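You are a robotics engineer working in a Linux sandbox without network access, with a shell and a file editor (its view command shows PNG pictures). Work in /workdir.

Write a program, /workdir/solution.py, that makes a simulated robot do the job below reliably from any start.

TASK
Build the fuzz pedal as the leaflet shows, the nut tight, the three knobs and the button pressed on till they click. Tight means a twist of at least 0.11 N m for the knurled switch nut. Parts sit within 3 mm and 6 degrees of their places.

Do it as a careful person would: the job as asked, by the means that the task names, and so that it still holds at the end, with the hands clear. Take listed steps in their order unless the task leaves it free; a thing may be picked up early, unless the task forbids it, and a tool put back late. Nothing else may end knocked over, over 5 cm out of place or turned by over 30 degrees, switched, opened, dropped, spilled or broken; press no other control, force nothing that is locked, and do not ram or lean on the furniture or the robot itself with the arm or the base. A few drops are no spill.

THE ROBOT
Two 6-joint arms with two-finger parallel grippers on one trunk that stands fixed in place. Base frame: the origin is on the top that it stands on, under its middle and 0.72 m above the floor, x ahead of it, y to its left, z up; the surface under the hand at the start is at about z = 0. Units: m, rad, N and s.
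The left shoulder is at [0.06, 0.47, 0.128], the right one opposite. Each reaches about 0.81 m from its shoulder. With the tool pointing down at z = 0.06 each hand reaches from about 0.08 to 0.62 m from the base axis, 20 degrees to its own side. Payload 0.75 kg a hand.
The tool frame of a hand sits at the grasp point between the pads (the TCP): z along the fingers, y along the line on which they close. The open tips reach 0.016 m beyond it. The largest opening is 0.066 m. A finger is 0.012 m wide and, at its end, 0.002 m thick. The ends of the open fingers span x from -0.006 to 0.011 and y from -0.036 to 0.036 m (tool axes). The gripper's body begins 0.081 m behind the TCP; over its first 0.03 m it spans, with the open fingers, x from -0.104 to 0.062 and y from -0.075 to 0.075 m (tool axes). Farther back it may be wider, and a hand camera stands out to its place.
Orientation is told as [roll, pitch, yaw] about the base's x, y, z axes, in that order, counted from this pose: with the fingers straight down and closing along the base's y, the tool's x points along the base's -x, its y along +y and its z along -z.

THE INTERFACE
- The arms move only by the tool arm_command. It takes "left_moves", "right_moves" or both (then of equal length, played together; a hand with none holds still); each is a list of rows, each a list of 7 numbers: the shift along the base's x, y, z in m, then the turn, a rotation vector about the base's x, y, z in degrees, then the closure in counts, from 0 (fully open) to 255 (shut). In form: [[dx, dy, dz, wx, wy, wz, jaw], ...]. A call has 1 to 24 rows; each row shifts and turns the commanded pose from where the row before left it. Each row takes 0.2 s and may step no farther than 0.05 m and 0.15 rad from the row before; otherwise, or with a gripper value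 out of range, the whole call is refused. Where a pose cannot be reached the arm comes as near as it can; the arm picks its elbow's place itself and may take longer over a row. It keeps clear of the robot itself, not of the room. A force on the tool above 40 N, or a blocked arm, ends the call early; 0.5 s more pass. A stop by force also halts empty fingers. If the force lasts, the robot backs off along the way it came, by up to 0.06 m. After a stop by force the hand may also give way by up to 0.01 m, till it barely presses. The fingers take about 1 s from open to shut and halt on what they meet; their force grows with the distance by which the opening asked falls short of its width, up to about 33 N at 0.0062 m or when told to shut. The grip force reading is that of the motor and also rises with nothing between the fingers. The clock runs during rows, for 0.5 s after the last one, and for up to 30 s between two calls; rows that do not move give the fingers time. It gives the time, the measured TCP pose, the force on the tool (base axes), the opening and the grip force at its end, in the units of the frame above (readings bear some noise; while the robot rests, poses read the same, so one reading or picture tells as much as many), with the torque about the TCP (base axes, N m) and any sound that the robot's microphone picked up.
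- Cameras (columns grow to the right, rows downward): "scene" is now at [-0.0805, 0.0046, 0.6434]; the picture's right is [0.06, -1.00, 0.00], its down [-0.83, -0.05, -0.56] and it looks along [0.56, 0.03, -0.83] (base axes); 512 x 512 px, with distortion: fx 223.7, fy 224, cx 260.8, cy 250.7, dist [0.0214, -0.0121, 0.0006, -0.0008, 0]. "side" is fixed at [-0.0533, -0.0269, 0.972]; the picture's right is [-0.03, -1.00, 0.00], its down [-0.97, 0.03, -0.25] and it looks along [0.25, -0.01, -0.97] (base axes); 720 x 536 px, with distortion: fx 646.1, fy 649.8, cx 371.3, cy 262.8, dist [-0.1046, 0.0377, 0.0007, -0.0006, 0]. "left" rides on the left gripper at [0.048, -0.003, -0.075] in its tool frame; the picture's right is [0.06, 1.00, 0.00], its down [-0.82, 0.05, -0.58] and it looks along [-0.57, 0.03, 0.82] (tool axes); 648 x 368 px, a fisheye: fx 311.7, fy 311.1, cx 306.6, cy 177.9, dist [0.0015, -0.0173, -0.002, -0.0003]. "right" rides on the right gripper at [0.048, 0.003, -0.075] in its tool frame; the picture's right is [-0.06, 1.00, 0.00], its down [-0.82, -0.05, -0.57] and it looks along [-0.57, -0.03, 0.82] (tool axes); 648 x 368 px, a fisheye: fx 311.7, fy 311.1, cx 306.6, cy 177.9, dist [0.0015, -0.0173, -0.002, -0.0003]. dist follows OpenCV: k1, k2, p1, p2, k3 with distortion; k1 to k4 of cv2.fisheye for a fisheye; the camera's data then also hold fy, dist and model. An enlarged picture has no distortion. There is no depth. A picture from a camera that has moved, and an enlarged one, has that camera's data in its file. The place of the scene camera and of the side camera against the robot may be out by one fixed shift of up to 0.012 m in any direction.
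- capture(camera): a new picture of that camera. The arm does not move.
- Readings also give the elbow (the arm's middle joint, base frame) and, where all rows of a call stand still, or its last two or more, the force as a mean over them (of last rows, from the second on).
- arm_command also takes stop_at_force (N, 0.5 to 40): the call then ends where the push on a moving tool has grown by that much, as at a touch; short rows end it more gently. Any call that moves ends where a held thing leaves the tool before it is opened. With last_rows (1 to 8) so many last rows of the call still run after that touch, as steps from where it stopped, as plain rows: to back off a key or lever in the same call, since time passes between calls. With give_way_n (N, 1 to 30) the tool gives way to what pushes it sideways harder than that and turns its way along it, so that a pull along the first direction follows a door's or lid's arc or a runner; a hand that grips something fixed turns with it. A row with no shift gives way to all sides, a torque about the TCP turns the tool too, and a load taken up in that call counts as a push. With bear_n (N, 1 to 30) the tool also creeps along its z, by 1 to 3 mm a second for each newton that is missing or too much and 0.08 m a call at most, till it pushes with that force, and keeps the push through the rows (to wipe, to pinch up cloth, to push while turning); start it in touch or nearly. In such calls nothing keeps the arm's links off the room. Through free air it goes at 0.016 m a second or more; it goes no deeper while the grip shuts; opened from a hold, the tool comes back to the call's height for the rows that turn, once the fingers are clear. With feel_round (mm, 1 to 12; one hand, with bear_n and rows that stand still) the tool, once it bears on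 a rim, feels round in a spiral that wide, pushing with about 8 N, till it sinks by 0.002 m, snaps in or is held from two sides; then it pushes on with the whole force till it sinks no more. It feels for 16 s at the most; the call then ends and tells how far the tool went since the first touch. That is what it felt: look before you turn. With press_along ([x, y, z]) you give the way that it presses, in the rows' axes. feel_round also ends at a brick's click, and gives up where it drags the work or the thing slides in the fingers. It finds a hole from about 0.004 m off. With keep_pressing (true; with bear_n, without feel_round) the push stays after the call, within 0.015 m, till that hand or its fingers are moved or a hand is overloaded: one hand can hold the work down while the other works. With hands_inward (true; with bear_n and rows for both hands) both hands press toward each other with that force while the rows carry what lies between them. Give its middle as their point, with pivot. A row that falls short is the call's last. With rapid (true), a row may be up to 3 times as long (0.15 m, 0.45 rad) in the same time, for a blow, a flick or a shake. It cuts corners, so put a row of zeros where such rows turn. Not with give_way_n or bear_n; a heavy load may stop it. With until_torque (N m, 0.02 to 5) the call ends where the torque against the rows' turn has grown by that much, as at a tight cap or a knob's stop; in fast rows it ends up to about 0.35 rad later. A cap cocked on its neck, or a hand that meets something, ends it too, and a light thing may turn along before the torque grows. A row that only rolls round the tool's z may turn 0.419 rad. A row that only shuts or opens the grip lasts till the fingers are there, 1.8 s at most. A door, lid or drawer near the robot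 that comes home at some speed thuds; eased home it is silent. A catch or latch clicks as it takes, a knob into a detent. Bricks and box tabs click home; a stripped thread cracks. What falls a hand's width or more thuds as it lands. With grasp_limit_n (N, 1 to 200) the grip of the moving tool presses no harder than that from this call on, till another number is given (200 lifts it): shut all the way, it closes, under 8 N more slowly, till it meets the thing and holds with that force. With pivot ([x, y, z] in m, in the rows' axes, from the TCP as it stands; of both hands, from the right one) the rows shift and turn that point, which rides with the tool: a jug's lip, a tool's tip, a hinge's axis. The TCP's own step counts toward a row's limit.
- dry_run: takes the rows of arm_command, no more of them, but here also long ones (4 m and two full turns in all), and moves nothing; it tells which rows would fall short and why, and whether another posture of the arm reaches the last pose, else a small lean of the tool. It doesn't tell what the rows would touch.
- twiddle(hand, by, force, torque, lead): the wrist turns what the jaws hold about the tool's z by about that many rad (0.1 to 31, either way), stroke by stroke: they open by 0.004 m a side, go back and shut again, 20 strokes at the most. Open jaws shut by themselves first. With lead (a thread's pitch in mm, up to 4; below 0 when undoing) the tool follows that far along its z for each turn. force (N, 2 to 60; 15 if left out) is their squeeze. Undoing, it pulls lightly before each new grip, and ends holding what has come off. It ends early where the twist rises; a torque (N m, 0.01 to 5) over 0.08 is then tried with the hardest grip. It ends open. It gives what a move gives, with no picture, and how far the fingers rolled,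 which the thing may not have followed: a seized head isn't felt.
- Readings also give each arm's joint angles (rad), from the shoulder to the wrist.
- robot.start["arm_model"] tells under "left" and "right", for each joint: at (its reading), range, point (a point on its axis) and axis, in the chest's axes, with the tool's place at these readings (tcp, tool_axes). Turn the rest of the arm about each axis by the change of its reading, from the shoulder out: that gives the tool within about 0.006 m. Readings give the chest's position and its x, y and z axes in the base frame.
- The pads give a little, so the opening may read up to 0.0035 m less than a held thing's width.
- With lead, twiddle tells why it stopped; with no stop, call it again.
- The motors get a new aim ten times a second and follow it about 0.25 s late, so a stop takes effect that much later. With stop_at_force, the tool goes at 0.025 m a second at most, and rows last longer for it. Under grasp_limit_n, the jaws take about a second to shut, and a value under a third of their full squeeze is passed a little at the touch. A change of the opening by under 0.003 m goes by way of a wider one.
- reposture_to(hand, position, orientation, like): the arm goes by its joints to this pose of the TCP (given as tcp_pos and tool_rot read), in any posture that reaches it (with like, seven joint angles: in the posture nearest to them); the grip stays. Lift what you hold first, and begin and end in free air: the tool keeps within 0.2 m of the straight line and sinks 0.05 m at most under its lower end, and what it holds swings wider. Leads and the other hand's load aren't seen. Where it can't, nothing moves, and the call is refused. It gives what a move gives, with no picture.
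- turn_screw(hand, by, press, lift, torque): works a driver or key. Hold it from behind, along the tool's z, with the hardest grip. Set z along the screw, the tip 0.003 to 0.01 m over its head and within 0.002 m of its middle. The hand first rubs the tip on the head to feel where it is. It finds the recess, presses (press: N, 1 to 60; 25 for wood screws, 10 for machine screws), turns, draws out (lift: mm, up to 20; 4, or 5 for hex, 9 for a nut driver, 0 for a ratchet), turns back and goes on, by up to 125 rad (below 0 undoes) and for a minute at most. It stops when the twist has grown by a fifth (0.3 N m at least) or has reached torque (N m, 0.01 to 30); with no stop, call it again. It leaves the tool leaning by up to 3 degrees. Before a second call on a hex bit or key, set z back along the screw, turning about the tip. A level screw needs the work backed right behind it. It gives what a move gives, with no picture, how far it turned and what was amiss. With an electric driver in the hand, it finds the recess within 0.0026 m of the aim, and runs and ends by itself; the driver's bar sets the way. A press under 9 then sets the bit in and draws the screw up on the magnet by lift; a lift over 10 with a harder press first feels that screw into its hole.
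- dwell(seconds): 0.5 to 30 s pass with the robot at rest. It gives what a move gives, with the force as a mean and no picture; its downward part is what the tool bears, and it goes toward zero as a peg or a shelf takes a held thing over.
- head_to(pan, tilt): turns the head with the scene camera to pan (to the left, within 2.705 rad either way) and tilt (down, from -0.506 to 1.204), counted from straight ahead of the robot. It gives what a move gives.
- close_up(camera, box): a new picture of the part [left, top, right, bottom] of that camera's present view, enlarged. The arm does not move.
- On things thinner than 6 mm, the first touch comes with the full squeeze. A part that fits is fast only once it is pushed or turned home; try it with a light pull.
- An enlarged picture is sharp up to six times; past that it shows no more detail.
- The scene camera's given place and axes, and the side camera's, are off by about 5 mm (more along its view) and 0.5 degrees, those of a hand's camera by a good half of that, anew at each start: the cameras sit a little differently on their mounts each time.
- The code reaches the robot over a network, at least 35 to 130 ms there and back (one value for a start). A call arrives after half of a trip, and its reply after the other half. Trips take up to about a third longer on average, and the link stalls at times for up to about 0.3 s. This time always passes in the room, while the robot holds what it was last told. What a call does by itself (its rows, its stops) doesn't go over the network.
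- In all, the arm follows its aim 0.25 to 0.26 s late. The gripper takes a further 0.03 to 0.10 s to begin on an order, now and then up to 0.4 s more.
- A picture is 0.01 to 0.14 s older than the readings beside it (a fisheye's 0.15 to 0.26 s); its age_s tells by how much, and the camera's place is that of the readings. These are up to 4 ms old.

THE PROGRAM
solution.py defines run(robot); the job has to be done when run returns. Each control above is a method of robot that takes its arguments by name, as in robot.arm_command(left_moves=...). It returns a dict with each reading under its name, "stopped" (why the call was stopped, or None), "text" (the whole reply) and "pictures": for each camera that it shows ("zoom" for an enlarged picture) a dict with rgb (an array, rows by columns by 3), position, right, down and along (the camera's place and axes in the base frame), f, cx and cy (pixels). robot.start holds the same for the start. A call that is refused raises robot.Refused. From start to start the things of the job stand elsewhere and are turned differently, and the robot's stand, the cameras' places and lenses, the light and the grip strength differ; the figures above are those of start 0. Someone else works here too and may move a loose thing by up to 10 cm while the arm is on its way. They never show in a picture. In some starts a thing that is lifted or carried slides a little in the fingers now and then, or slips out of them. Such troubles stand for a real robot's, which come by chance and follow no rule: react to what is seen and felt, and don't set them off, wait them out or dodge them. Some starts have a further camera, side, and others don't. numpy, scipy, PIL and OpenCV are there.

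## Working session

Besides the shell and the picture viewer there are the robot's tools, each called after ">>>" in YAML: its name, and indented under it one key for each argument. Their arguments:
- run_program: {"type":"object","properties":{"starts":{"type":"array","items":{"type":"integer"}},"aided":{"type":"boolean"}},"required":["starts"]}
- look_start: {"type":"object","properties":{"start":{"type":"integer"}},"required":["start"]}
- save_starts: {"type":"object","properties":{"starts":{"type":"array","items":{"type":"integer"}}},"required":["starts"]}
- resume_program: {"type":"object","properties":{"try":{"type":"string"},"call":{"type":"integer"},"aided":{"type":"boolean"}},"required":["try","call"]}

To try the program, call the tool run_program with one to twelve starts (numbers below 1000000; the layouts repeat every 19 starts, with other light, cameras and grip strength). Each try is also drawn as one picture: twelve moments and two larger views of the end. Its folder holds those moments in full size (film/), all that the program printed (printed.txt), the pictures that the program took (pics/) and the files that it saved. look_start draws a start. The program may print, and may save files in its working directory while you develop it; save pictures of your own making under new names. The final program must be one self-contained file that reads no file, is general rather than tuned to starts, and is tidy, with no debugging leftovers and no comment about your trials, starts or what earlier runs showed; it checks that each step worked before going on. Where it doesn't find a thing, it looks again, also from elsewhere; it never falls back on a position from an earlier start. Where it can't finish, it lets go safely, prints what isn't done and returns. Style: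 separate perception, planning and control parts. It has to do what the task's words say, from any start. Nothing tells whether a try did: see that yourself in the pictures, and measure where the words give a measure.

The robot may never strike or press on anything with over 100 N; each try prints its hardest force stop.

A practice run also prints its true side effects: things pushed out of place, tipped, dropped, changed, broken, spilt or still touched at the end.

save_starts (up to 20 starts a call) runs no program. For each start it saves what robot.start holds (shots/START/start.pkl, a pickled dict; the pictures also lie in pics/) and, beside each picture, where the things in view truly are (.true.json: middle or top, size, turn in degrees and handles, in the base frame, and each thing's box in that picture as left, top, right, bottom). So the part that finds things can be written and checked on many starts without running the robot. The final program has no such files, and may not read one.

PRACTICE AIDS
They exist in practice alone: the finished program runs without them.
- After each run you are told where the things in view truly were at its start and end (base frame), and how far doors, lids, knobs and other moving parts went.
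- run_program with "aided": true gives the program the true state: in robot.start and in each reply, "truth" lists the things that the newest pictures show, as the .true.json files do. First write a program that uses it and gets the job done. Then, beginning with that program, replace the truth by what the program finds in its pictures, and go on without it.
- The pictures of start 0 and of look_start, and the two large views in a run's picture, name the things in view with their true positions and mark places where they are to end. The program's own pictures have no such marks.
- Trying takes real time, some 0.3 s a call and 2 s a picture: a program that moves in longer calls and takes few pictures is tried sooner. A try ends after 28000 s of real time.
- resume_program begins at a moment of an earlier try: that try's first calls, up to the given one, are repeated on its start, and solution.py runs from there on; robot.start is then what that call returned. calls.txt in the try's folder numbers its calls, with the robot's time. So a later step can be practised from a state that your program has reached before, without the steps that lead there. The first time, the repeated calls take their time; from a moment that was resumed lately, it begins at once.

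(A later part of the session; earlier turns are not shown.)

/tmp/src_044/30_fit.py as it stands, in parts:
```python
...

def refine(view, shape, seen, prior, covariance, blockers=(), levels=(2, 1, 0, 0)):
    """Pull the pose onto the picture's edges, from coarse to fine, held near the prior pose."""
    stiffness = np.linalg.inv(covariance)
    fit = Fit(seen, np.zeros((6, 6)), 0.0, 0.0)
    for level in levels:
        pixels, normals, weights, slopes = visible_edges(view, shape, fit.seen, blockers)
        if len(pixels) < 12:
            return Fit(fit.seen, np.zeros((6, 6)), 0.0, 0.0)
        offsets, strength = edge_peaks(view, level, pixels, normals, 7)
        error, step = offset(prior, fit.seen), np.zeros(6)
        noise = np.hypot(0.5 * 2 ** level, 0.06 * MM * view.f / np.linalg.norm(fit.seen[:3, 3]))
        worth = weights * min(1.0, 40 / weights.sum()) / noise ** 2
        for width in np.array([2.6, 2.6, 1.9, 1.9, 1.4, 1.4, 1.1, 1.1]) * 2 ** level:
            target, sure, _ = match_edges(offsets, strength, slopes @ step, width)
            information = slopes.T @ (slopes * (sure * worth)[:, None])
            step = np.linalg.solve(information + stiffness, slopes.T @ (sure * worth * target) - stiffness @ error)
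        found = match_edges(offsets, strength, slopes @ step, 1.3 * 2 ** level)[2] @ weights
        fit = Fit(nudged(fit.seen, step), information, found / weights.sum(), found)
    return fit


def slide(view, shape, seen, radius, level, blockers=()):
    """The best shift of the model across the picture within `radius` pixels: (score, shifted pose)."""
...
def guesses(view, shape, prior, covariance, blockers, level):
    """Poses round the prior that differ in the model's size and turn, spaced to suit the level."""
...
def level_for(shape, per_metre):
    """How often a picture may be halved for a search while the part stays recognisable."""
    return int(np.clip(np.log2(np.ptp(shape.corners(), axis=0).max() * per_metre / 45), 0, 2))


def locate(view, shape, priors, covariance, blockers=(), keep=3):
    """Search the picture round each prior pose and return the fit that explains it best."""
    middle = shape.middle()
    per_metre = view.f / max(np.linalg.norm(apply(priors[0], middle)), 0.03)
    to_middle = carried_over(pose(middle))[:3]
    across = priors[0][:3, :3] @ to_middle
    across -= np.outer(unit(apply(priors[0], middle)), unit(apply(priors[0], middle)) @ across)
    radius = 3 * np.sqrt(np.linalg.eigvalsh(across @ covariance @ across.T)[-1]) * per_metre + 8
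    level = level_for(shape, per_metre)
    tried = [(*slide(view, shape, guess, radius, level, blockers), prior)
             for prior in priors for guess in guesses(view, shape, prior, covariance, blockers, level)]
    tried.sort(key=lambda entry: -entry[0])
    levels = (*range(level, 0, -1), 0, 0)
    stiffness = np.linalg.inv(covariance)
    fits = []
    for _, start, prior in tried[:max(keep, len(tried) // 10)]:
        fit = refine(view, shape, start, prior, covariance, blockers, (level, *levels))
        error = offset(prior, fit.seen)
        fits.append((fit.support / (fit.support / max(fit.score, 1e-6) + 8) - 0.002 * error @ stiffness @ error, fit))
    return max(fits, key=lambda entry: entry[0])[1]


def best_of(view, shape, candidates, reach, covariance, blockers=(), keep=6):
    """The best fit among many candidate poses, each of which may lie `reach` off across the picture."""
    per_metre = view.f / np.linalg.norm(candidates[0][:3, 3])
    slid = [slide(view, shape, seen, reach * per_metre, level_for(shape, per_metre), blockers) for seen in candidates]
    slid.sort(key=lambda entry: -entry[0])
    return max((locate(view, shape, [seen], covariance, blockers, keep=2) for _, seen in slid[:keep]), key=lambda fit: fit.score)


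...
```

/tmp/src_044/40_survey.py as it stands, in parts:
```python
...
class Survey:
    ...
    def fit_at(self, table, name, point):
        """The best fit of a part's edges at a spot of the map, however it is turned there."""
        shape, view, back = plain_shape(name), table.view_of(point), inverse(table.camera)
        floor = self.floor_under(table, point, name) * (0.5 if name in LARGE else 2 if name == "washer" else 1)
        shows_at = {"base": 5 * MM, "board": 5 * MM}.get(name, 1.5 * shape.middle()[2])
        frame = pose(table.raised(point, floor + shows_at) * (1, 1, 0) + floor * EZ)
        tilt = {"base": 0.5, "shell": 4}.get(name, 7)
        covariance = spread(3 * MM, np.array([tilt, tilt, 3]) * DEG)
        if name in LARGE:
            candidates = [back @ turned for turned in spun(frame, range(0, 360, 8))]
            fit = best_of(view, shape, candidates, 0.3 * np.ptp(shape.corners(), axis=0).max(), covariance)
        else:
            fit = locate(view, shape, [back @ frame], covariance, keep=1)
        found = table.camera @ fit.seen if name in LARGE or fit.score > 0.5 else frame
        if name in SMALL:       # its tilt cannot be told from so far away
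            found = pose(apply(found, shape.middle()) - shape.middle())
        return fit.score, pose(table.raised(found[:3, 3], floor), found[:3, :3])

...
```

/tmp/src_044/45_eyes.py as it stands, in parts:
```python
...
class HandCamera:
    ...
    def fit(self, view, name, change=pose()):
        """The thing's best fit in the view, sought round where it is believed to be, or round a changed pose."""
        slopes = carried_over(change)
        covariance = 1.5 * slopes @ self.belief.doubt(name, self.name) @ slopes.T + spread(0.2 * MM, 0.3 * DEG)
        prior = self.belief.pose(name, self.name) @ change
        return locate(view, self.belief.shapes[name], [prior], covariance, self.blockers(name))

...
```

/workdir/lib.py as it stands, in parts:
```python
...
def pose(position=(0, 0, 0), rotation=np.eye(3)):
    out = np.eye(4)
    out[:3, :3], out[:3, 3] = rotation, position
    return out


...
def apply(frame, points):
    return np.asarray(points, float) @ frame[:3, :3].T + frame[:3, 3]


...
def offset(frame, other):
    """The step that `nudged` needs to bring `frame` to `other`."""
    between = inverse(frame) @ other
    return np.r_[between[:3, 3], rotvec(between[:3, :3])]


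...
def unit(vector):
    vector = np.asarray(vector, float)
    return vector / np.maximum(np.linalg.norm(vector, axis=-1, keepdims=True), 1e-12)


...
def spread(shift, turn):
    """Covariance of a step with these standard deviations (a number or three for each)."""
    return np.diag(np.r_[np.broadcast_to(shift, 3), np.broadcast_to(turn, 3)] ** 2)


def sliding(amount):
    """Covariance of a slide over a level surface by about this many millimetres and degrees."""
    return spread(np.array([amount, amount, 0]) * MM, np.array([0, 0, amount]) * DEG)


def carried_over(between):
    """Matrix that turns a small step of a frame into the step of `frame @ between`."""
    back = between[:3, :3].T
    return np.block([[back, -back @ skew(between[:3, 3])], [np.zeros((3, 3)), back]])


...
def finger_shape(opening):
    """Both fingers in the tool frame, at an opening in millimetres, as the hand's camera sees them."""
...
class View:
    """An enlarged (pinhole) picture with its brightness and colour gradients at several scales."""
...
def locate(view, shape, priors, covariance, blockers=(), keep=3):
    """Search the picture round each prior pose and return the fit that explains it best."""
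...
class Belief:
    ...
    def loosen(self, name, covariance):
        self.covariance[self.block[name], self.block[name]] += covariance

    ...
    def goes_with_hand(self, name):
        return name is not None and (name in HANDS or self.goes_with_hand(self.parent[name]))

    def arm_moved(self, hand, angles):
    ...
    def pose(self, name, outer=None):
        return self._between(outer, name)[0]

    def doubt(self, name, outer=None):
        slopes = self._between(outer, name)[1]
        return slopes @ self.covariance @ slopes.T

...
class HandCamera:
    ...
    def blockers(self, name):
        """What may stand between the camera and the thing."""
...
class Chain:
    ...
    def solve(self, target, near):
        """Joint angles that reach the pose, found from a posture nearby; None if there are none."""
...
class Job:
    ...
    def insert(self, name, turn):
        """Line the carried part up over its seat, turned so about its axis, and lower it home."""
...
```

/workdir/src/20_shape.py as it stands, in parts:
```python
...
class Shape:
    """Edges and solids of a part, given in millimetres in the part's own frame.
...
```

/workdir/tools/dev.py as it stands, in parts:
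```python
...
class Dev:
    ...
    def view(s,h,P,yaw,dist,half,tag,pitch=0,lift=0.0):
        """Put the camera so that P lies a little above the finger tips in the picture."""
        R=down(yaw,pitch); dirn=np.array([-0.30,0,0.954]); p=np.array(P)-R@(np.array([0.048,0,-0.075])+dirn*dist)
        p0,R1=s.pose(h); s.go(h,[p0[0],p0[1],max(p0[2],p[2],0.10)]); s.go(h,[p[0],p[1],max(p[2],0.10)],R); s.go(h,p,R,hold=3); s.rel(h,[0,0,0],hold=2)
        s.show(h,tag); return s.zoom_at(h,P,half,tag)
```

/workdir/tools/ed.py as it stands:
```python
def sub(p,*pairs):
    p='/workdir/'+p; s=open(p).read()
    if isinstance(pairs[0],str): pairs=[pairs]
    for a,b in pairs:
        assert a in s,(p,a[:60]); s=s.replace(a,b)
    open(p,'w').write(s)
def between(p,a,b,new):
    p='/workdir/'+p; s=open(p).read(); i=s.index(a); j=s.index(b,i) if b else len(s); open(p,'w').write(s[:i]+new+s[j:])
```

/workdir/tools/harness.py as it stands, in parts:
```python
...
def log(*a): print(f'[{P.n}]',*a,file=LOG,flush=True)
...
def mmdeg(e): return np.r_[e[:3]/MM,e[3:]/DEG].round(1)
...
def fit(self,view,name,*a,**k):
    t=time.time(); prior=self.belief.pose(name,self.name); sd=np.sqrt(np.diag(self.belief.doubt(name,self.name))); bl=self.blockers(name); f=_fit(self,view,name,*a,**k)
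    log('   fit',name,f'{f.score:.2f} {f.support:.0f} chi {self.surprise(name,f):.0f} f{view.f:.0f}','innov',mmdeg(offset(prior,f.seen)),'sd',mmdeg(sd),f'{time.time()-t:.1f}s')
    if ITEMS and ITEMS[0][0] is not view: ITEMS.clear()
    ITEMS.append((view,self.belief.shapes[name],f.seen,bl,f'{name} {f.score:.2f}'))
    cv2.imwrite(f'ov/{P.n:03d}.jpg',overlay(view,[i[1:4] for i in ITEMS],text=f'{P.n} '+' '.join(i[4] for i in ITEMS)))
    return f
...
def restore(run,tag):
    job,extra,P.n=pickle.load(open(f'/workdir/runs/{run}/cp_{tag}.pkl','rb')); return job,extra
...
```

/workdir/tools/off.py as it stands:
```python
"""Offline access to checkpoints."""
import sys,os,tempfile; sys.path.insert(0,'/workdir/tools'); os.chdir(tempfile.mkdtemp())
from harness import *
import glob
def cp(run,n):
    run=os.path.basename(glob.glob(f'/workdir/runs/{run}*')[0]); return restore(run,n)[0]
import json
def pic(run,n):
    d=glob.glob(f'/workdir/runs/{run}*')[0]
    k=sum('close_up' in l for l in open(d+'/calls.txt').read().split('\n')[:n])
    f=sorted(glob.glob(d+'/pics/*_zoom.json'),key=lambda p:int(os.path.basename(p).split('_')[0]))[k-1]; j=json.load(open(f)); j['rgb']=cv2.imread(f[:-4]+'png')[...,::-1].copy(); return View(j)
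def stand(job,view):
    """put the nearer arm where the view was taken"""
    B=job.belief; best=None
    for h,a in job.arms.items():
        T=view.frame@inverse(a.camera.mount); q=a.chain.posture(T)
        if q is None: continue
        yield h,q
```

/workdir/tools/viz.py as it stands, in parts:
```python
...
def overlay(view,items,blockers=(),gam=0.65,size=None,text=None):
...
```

```bash
cd /workdir && cat > tools/allset.py <<'E'
import sys,re; sys.path.insert(0,'/workdir/tools')
from off import *
out=[]; rng=np.random.default_rng(0)
for d in sorted(glob.glob('/workdir/runs/04[014]_*')):
    run=os.path.basename(d); cps=sorted(int(f[3:-4]) for f in os.listdir(d) if f.startswith('cp_'))
    calls=open(d+'/calls.txt').read().split('\n'); files=sorted(glob.glob(d+'/pics/*_zoom.json'),key=lambda p:int(os.path.basename(p).split('_')[0]))
    hand=w=None; seen=set()
    for l in open(d+'/log.txt',errors='ignore'):
        m=re.match(r'\[(\d+)\] t=\d+\s+([lr]) .* w ([\d.]+) ',l)
        if m: hand={'l':'left','r':'right'}[m[2]]; w=float(m[3]); continue
        if '== step' in l: seen={}
        m=re.match(r'\[(\d+)\]\s+fit (\w+)',l)
        if not m or m[2] in HANDS: continue
        n,name=int(m[1]),m[2]
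        if name in seen and (n-seen[name]<6): continue
        seen[name]=n; c=max(k for k in cps if k<n); job=restore(run,c)[0]; B=job.belief
        if name not in B.shapes or (name=='shell' and B.parent['shell']=='base'): continue
        f=files[sum('close_up' in x for x in calls[:n])-1]; j=json.load(open(f)); j['rgb']=np.zeros((4,4,3),np.uint8); v=View(j)
        q=dict(stand(job,v)).get(hand)
        if q is None: continue
        arm=job.arms[hand]; B.arm_moved(hand,q); B.shapes[hand]=finger_shape(round(min(w,66),1))
        if arm.load and abs(w-arm.held_width)>3:
            if name==arm.load: continue
            B.shapes.pop(arm.load)
        if name in ('base','switch','board') and not B.goes_with_hand(name): B.loosen('base',sliding(1))
        else: B.loosen(name,spread(.5*MM,1.5*DEG))
        cam=arm.camera
        if rng.random()<.6: out.append((f'{run}@{n}',name+('*' if B.goes_with_hand(name) else ''),B.shapes[name],f,B.pose(name,cam.name),B.doubt(name,cam.name),cam.blockers(name)))
print(len(out)); pickle.dump(out,open('/tmp/allset.pkl','wb'))
E
cat > tools/alltest.py <<'E'
import sys,re; sys.path.insert(0,'/workdir/tools')
from off import *
from multiprocessing import Pool
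D=pickle.load(open('/tmp/allset.pkl','rb'))
new=Shape.edges
ns=dict(vars(lib)); exec(open('/tmp/src_044/20_shape.py').read(),ns); old=ns['Shape'].edges
def load(f):
    j=json.load(open(f)); j['rgb']=cv2.imread(f[:-4]+'png')[...,::-1].copy(); return View(j)
def one(k):
    cv2.setNumThreads(1); tag,name,sh,f,prior,doubt,bl=D[k]; v=load(f); o=[]
    for e in (old,new):
        Shape.edges=e; fit=lib.locate(v,sh,[prior],1.5*doubt+spread(.2*MM,.3*DEG),bl)
        e=offset(prior,fit.seen); chi=e@np.linalg.solve(np.eye(6)+fit.information@(doubt+spread(.25*MM,.3*DEG)),fit.information@e)
        o.append((fit.score,fit.support,chi,fit.seen))
    return o
if __name__=='__main__':
    with Pool(2) as p: R=p.map(one,range(len(D)),8)
    pickle.dump(R,open('/tmp/allres.pkl','wb'))
    for name in sorted({d[1] for d in D}):
        I=[k for k in range(len(D)) if D[k][1]==name]; A=np.array([[R[k][j][:3] for j in (0,1)] for k in I])
        dd=np.array([(lambda e:(np.linalg.norm(e[:3]),np.hypot(*e[3:5])))(mmdeg(offset(R[k][0][3],R[k][1][3]))) for k in I])
        print(f'{name:9s}{len(I):4d} score p10/50',*[np.percentile(A[:,j,0],[10,50]).round(2) for j in (0,1)],'supp p10',*[np.percentile(A[:,j,1],10).round() for j in (0,1)],'chi mean',*[np.minimum(A[:,j,2],40).mean().round(1) for j in (0,1)],'diff p90 mm/deg',np.percentile(dd,90,axis=0).round(1))
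E
export OMP_NUM_THREADS=1; python3 tools/allset.py && time python3 tools/alltest.py
```

```text
1026
base       88 score p10/50 [0.54 0.72] [0.55 0.72] supp p10 89.0 86.0 chi mean 2.6 2.7 diff p90 mm/deg [0.1 0.1]
base*       9 score p10/50 [0.65 0.68] [0.65 0.68] supp p10 179.0 171.0 chi mean 0.4 0.5 diff p90 mm/deg [0.2 0.1]
battery    22 score p10/50 [0.65 0.82] [0.67 0.82] supp p10 102.0 102.0 chi mean 1.8 1.8 diff p90 mm/deg [0.1 0.1]
battery*   45 score p10/50 [0.74 0.78] [0.74 0.78] supp p10 97.0 97.0 chi mean 0.4 0.4 diff p90 mm/deg [0. 0.]
blue       18 score p10/50 [0.75 0.8 ] [0.75 0.8 ] supp p10 75.0 74.0 chi mean 1.4 1.4 diff p90 mm/deg [0.1 0. ]
blue*      25 score p10/50 [0.78 0.81] [0.79 0.82] supp p10 90.0 90.0 chi mean 0.6 0.6 diff p90 mm/deg [0. 0.]
board      75 score p10/50 [0.51 0.73] [0.51 0.74] supp p10 9.0 9.0 chi mean 2.6 2.7 diff p90 mm/deg [0. 0.]
board*     29 score p10/50 [0.67 0.7 ] [0.68 0.7 ] supp p10 189.0 189.0 chi mean 4.6 4.6 diff p90 mm/deg [0. 0.]
button     20 score p10/50 [0.7  0.81] [0.72 0.81] supp p10 87.0 82.0 chi mean 5.8 5.8 diff p90 mm/deg [0.6 3. ]
button*    33 score p10/50 [0.68 0.76] [0.69 0.76] supp p10 67.0 65.0 chi mean 2.1 2.2 diff p90 mm/deg [0.4 2. ]
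cream      18 score p10/50 [0.53 0.78] [0.66 0.78] supp p10 54.0 63.0 chi mean 5.3 6.5 diff p90 mm/deg [1.2 3. ]
cream*     30 score p10/50 [0.72 0.77] [0.72 0.77] supp p10 81.0 81.0 chi mean 0.9 0.9 diff p90 mm/deg [0. 0.]
nut       150 score p10/50 [0.45 0.72] [0.5  0.72] supp p10 64.0 63.0 chi mean 17.7 17.8 diff p90 mm/deg [0.1 0.4]
nut*       43 score p10/50 [0.74 0.84] [0.74 0.86] supp p10 87.0 82.0 chi mean 1.1 1.1 diff p90 mm/deg [0. 0.]
red        19 score p10/50 [0.78 0.83] [0.8  0.84] supp p10 70.0 69.0 chi mean 2.5 2.9 diff p90 mm/deg [0.4 1. ]
red*       23 score p10/50 [0.75 0.8 ] [0.75 0.81] supp p10 87.0 86.0 chi mean 0.7 0.7 diff p90 mm/deg [0. 0.]
shell      15 score p10/50 [0.88 0.92] [0.88 0.92] supp p10 126.0 126.0 chi mean 1.9 1.9 diff p90 mm/deg [0.  0.1]
shell*     53 score p10/50 [0.85 0.89] [0.85 0.89] supp p10 92.0 92.0 chi mean 1.7 1.7 diff p90 mm/deg [0. 0.]
switch    252 score p10/50 [0.26 0.79] [0.26 0.79] supp p10 6.0 6.0 chi mean 6.3 6.1 diff p90 mm/deg [0.1 0. ]
washer     12 score p10/50 [0.84 0.93] [0.85 0.93] supp p10 121.0 118.0 chi mean 1.8 1.8 diff p90 mm/deg [0.1 0.3]
washer*    47 score p10/50 [0.73 0.79] [0.73 0.79] supp p10 72.0 68.0 chi mean 0.6 1.4 diff p90 mm/deg [0. 0.]
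real	4m22.287s
user	8m6.854s
sys	0m16.428s
```

```bash
cd /workdir && cat > /tmp/d.py <<'E'
import sys; sys.path.insert(0,'/workdir/tools')
from alltest import *
R=pickle.load(open('/tmp/allres.pkl','rb')); ims=[]
for k,r in enumerate(R):
    e=mmdeg(offset(r[0][3],r[1][3]))
    if (np.linalg.norm(e[:3])>.7 or np.hypot(*e[3:5])>2.5) and max(r[0][0],r[1][0])>.6 and D[k][1] not in('nut','switch'):
        print(k,D[k][0],D[k][1],[f'{x[0]:.2f} {x[1]:.0f} chi {x[2]:.0f}' for x in r],mmdeg(offset(D[k][4],r[0][3])),mmdeg(offset(D[k][4],r[1][3])))
E
python3 /tmp/d.py
```

```text
504 041_start45@661 button ['0.91 92 chi 0', '0.92 92 chi 1'] [-3.9  1.7  0.1 -0.6  0.1  0. ] [-2.7  1.8  0.2 -0.2 -6.8  0. ]
552 041_start46@544 cream ['0.53 56 chi 3', '0.76 78 chi 0'] [ 2.5 -1.4 -4.6  5.3  7.8 -0. ] [ 2.2 -0.4 -0.2 -2.9  2.8  0. ]
603 041_start47@539 red ['0.87 70 chi 11', '0.87 68 chi 11'] [-4.4  0.5  0.8  5.2 25.1 -0.1] [-4.1  1.5  0.8  9.4 23.8 -0.3]
604 041_start47@581 red ['0.52 53 chi 7', '0.88 87 chi 14'] [-4.1  0.5  2.8  3.9 19.6  0.2] [-4.6  0.7 -0.1  5.2 29.   0.3]
681 044_start51@87 battery ['0.61 98 chi 3', '0.72 114 chi 4'] [ 1.6 -0.7  0.5  1.6  1.3  0.9] [ 3.1 -1.3 -1.8  1.  -0.9  0.5]
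734 044_start53@71 battery ['0.83 133 chi 0', '0.84 142 chi 0'] [ 0.7 -1.3 -1.7  1.4 -0.4 -0.4] [ 0.6 -1.5 -1.6 -1.1 -0.1 -0.5]
909 044_start68@150 board ['0.69 18 chi 1', '0.65 18 chi 3'] [-0.1  1.4  0.  -0.1  0.3 -0.1] [-0.5  0.4  0.9 -0.3  0.1 -1.1]
923 044_start68@282 washer* ['0.73 80 chi 0', '0.71 64 chi 37'] [ 0.4 -0.  -0.3 -0.4 -0.2 -0. ] [  0.5  -0.4  -0.3 -20.9  -4.4  -0.1]
955 044_start68@711 button ['0.75 89 chi 12', '0.76 80 chi 10'] [-1.9  7.6  3.5 26.   0.1  0. ] [  0.3   7.1   0.2  18.4 -13.7  -0.1]
956 044_start68@717 button ['0.64 79 chi 11', '0.77 89 chi 12'] [-2.1  6.4  4.5 23.6  2.1 -0.5] [-2.1  6.2  4.9 25.5  0.1 -0.1]
```

```bash
cd /workdir && cat > /tmp/d2.py <<'E'
import sys; sys.path.insert(0,'/workdir/tools')
from alltest import *
R=pickle.load(open('/tmp/allres.pkl','rb')); ims=[]
for k in map(int,sys.argv[1:]):
    tag,name,sh,f,prior,doubt,bl=D[k]; v=load(f); print(mmdeg(np.sqrt(np.diag(doubt))))
    ims.append(np.hstack([cv2.resize(overlay(v,[(sh,s,bl)],text=f'{k} {t}'),(450,450)) for s,t in((prior,'prior'),(R[k][0][3],'old'),(R[k][1][3],'new'))]))
cv2.imwrite('/workdir/v/a.jpg',np.vstack(ims))
E
python3 /tmp/d2.py 923 504 603
```

```text
[ 1.3  1.3  1.2  3.4  3.5 12.7]
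[6.4 4.4 3.4 8.2 8.2 4.3]
[4.  4.2 5.  8.2 8.2 4.3]
```

View /workdir/v/a.jpg

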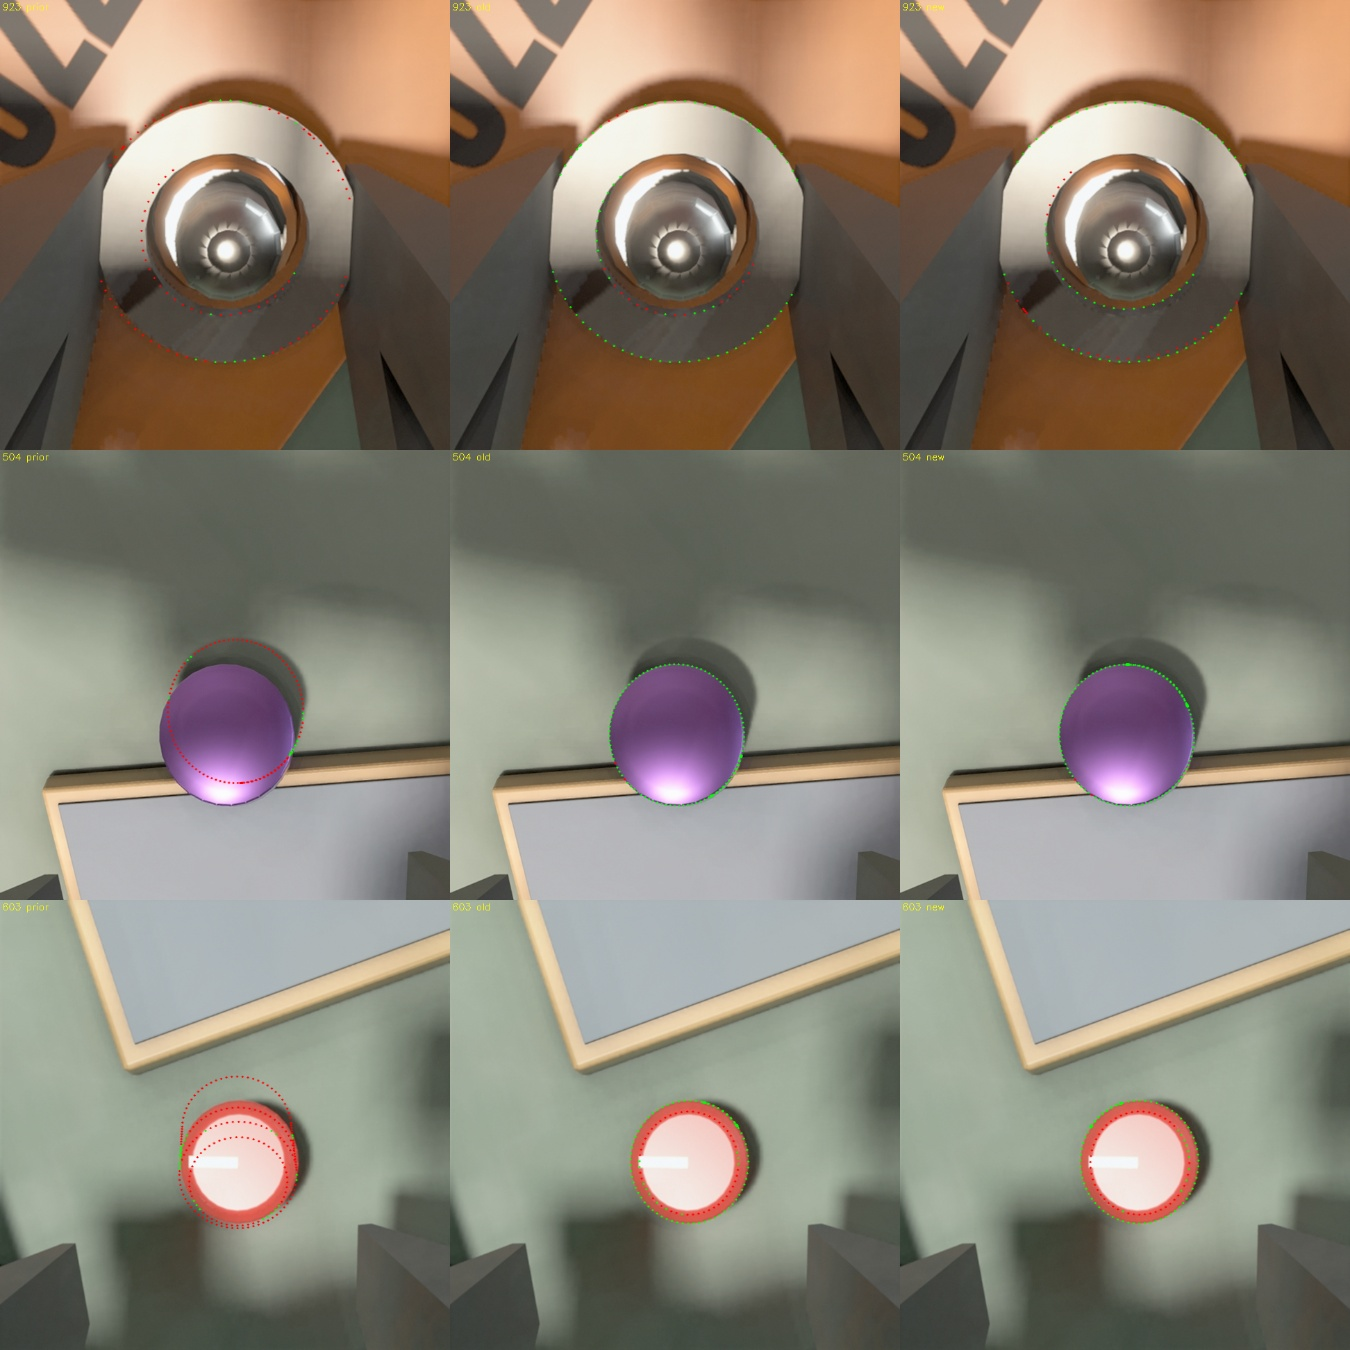

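```bash
cd /workdir && python3 - <<'E'
import sys; sys.path.insert(0,'tools')
from ed import *
between('src/30_fit.py','def locate(','def best_of(','''def locate(view, shape, prior, covariance, blockers=(), keep=3):
    """Search the picture round the prior pose and return the fit that explains it best."""
    middle = apply(prior, shape.middle())
    per_metre = view.f / max(np.linalg.norm(middle), 0.03)
    across = prior[:3, :3] @ carried_over(pose(shape.middle()))[:3]
    across -= np.outer(unit(middle), unit(middle) @ across)
    radius = 3 * np.sqrt(np.linalg.eigvalsh(across @ covariance @ across.T)[-1]) * per_metre + 8
    level = level_for(shape, per_metre)
    slid = [slide(view, shape, guess, radius, level, blockers) for guess in guesses(view, shape, prior, covariance, blockers, level)]
    slid.sort(key=lambda entry: -entry[0])
    starts = [(seen, (level, *range(level, 0, -1), 0, 0)) for _, seen in slid[:max(keep, len(slid) // 10)]]
    starts += [(seen, (0, 0, 0)) for seen in (prior, slid[0][1])]       # close edges run together in a halved picture

    def likelihood(fit):
        error = offset(prior, fit.seen)
        return fit.support / (fit.support / max(fit.score, 1e-6) + 8) - 0.002 * error @ np.linalg.solve(covariance, error)

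    return max((refine(view, shape, seen, prior, covariance, blockers, levels) for seen, levels in starts), key=likelihood)


''')
sub('src/30_fit.py','locate(view, shape, [seen], cov','locate(view, shape, seen, cov')
sub('src/40_survey.py','locate(view, shape, [back @ frame],','locate(view, shape, back @ frame,')
sub('src/45_eyes.py','[prior], covariance','prior, covariance')
sub('tools/shelltest.py','[prior]','prior')
sub('tools/alltest.py',('[prior]','prior'),("for e in (old,new):","o.append(OLD[k][0])\n    for e in (new,):"),("new=Shape.edges","new=Shape.edges; OLD=pickle.load(open('/tmp/allres0.pkl','rb'))"))
E
grep -n "locate(" src/* | cut -c1-150; cp /tmp/allres.pkl /tmp/allres0.pkl; ./build.sh; export OMP_NUM_THREADS=1; python3 tools/shelltest.py b; python3 tools/alltest.py; python3 /tmp/d.py
```

```text
src/30_fit.py:189:def locate(view, shape, prior, covariance, blockers=(), keep=3):
src/30_fit.py:214:    return max((locate(view, shape, seen, covariance, blockers, keep=2) for _, seen in slid[:keep]), key=lambda fit: fit.score)
src/40_survey.py:224:            fit = locate(view, shape, back @ frame, covariance, keep=1)
src/45_eyes.py:67:        return locate(view, self.belief.shapes[name], prior, covariance, self.blockers(name))
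src/45_eyes.py:74:        return locate(view, self.belief.shapes[name], prior, covariance, self.blockers(name))
n 593 chi>40 18 chi>15 61 tilt>2 20 tilt>1 47 score<.5 0 score [0.72 0.76 0.86] t 0.24
base       88 score p10/50 [0.54 0.72] [0.55 0.73] supp p10 89.0 84.0 chi mean 2.6 2.6 diff p90 mm/deg [0.2 0.1]
base*       9 score p10/50 [0.65 0.68] [0.65 0.68] supp p10 179.0 172.0 chi mean 0.4 0.5 diff p90 mm/deg [0.2 0.1]
battery    22 score p10/50 [0.65 0.82] [0.68 0.82] supp p10 102.0 103.0 chi mean 1.8 1.1 diff p90 mm/deg [0.2 2.1]
battery*   45 score p10/50 [0.74 0.78] [0.75 0.79] supp p10 97.0 97.0 chi mean 0.4 0.4 diff p90 mm/deg [0. 0.]
blue       18 score p10/50 [0.75 0.8 ] [0.75 0.8 ] supp p10 75.0 74.0 chi mean 1.4 1.4 diff p90 mm/deg [0.1 0. ]
blue*      25 score p10/50 [0.78 0.81] [0.79 0.82] supp p10 90.0 89.0 chi mean 0.6 0.6 diff p90 mm/deg [0. 0.]
board      75 score p10/50 [0.51 0.73] [0.58 0.75] supp p10 9.0 9.0 chi mean 2.6 2.1 diff p90 mm/deg [0.2 0.1]
board*     29 score p10/50 [0.67 0.7 ] [0.68 0.7 ] supp p10 189.0 189.0 chi mean 4.6 4.6 diff p90 mm/deg [0. 0.]
button     20 score p10/50 [0.7  0.81] [0.72 0.81] supp p10 87.0 82.0 chi mean 5.8 5.2 diff p90 mm/deg [0.8 7.8]
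button*    33 score p10/50 [0.68 0.76] [0.69 0.76] supp p10 67.0 65.0 chi mean 2.1 2.1 diff p90 mm/deg [0.4 2. ]
cream      18 score p10/50 [0.53 0.78] [0.66 0.78] supp p10 54.0 63.0 chi mean 5.3 6.6 diff p90 mm/deg [1.3 3.9]
cream*     30 score p10/50 [0.72 0.77] [0.72 0.77] supp p10 81.0 81.0 chi mean 0.9 0.9 diff p90 mm/deg [0. 0.]
nut       150 score p10/50 [0.45 0.72] [0.53 0.72] supp p10 64.0 65.0 chi mean 17.7 17.9 diff p90 mm/deg [0.7 2.4]
nut*       43 score p10/50 [0.74 0.84] [0.74 0.86] supp p10 87.0 82.0 chi mean 1.1 1.1 diff p90 mm/deg [0. 0.]
red        19 score p10/50 [0.78 0.83] [0.8  0.84] supp p10 70.0 70.0 chi mean 2.5 2.9 diff p90 mm/deg [0.4 1.3]
red*       23 score p10/50 [0.75 0.8 ] [0.76 0.81] supp p10 87.0 86.0 chi mean 0.7 0.7 diff p90 mm/deg [0. 0.]
shell      15 score p10/50 [0.88 0.92] [0.88 0.92] supp p10 126.0 126.0 chi mean 1.9 1.9 diff p90 mm/deg [0. 0.]
shell*     53 score p10/50 [0.85 0.89] [0.85 0.89] supp p10 92.0 92.0 chi mean 1.7 1.7 diff p90 mm/deg [0. 0.]
switch    252 score p10/50 [0.26 0.79] [0.48 0.81] supp p10 6.0 9.0 chi mean 6.3 5.6 diff p90 mm/deg [3.1 0.2]
washer     12 score p10/50 [0.84 0.93] [0.85 0.93] supp p10 121.0 118.0 chi mean 1.8 1.8 diff p90 mm/deg [0.1 0.3]
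washer*    47 score p10/50 [0.73 0.79] [0.74 0.79] supp p10 72.0 70.0 chi mean 0.6 0.6 diff p90 mm/deg [0. 0.]
203 040_start39@526 board ['0.45 9 chi 11', '0.61 13 chi 1'] [ 0.5 -0.1 -3.2  0.1 -0.  -1.9] [-0.   0.4  0.8  0.   0.   0.1]
284 040_start41@180 board ['0.29 12 chi 29', '0.83 24 chi 1'] [-0.5 -3.7 -0.4  1.9  0.7  0.2] [ 1.5 -0.7 -0.5  0.  -0.2  0. ]
341 041_start42@107 battery ['0.65 102 chi 19', '0.68 90 chi 3'] [-0.5 -0.5  2.9 -5.4 -0.4 -0.3] [-0.4  1.8 -1.  -1.2 -0.5 -0.4]
440 041_start43@594 button* ['0.60 69 chi 3', '0.62 59 chi 1'] [ 1.3 -0.8  1.1  1.2 -2.9  0. ] [ 0.6 -1.   0.2 -0.2 -0.2 -0. ]
504 041_start45@661 button ['0.91 92 chi 0', '0.92 92 chi 1'] [-3.9  1.7  0.1 -0.6  0.1  0. ] [-2.7  1.8  0.2 -0.2 -6.8  0. ]
509 041_start46@95 battery* ['0.66 77 chi 1', '0.78 97 chi 0'] [ 0.9  0.  -0.2 -0.  -2.5  0.1] [ 0.3  0.1  0.5  0.3 -0.4  0. ]
552 041_start46@544 cream ['0.53 56 chi 3', '0.76 78 chi 0'] [ 2.5 -1.4 -4.6  5.3  7.8 -0. ] [ 2.2 -0.4 -0.2 -2.9  2.8  0. ]
603 041_start47@539 red ['0.87 70 chi 11', '0.87 70 chi 11'] [-4.4  0.5  0.8  5.2 25.1 -0.1] [-4.1  1.4  0.8  9.  23.8 -0. ]
604 041_start47@581 red ['0.52 53 chi 7', '0.88 87 chi 14'] [-4.1  0.5  2.8  3.9 19.6  0.2] [-4.6  0.7 -0.1  5.2 29.   0.3]
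681 044_start51@87 battery ['0.61 98 chi 3', '0.72 114 chi 4'] [ 1.6 -0.7  0.5  1.6  1.3  0.9] [ 3.1 -1.3 -1.8  1.  -0.9  0.5]
734 044_start53@71 battery ['0.83 133 chi 0', '0.84 142 chi 0'] [ 0.7 -1.3 -1.7  1.4 -0.4 -0.4] [ 0.6 -1.5 -1.6 -1.1 -0.1 -0.5]
955 044_start68@711 button ['0.75 89 chi 12', '0.76 80 chi 10'] [-1.9  7.6  3.5 26.   0.1  0. ] [  0.3   7.1   0.2  18.4 -13.7  -0.1]
956 044_start68@717 button ['0.64 79 chi 11', '0.77 89 chi 12'] [-2.1  6.4  4.5 23.6  2.1 -0.5] [-2.1  6.2  4.9 25.5  0.1 -0.1]
```

```bash
cd /workdir && cat > /tmp/d3.py <<'E'
import sys; sys.path.insert(0,'/workdir/tools')
from alltest import *
R=pickle.load(open('/tmp/allres.pkl','rb')); ims=[]
for k,r in enumerate(R):
    e=mmdeg(offset(r[0][3]@pose((0,-.039,.05)),r[1][3]@pose((0,-.039,.05))))
    if D[k][1]=='switch' and np.linalg.norm(e[:3])>.7 and r[1][0]>.5 and r[1][1]>12:
        print(k,D[k][0],D[k][1],[f'{x[0]:.2f} {x[1]:.0f} chi {x[2]:.0f}' for x in r],e[:3])
        tag,name,sh,f,prior,doubt,bl=D[k]; v=load(f)
        ims.append(np.vstack([cv2.resize(overlay(v,[(sh,s,bl)],text=f'{k} {t}'),(300,300)) for s,t in((R[k][0][3],'old'),(R[k][1][3],'new'))]))
ims=ims[:12]; ims+=[0*ims[0]]*(12-len(ims))
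cv2.imwrite('/workdir/v/a.jpg',np.vstack([np.hstack(ims[:6]),np.hstack(ims[6:])]))
E
python3 /tmp/d3.py
```

```text
101 040_start31@696 switch ['0.75 20 chi 0', '0.92 13 chi 1'] [-0.3 -0.  -0.8]
127 040_start38@283 switch ['0.59 24 chi 21', '0.64 26 chi 13'] [-0.  -0.1  1.8]
174 040_start39@180 switch ['0.73 33 chi 9', '0.67 28 chi 4'] [ 0.   0.1 -0.9]
290 040_start41@251 switch ['0.42 10 chi 0', '0.71 15 chi 1'] [-0.2 -0.2 -0.9]
300 040_start41@356 switch ['0.00 0 chi 0', '0.88 19 chi 4'] [ 2.5 -0.2  5. ]
306 040_start41@410 switch ['0.00 0 chi 0', '0.84 17 chi 7'] [ 2.5 -0.2  4.8]
855 044_start56@175 switch ['0.89 45 chi 88', '0.68 28 chi 48'] [ -0.7   0.6 -12.6]
929 044_start68@361 switch ['0.00 0 chi 0', '0.87 20 chi 8'] [-1.5  3.2  5.9]
931 044_start68@375 switch ['0.00 0 chi 0', '0.74 17 chi 7'] [-1.3  3.2  5.6]
933 044_start68@390 switch ['0.00 0 chi 0', '0.78 17 chi 7'] [-1.4  3.4  6. ]
```

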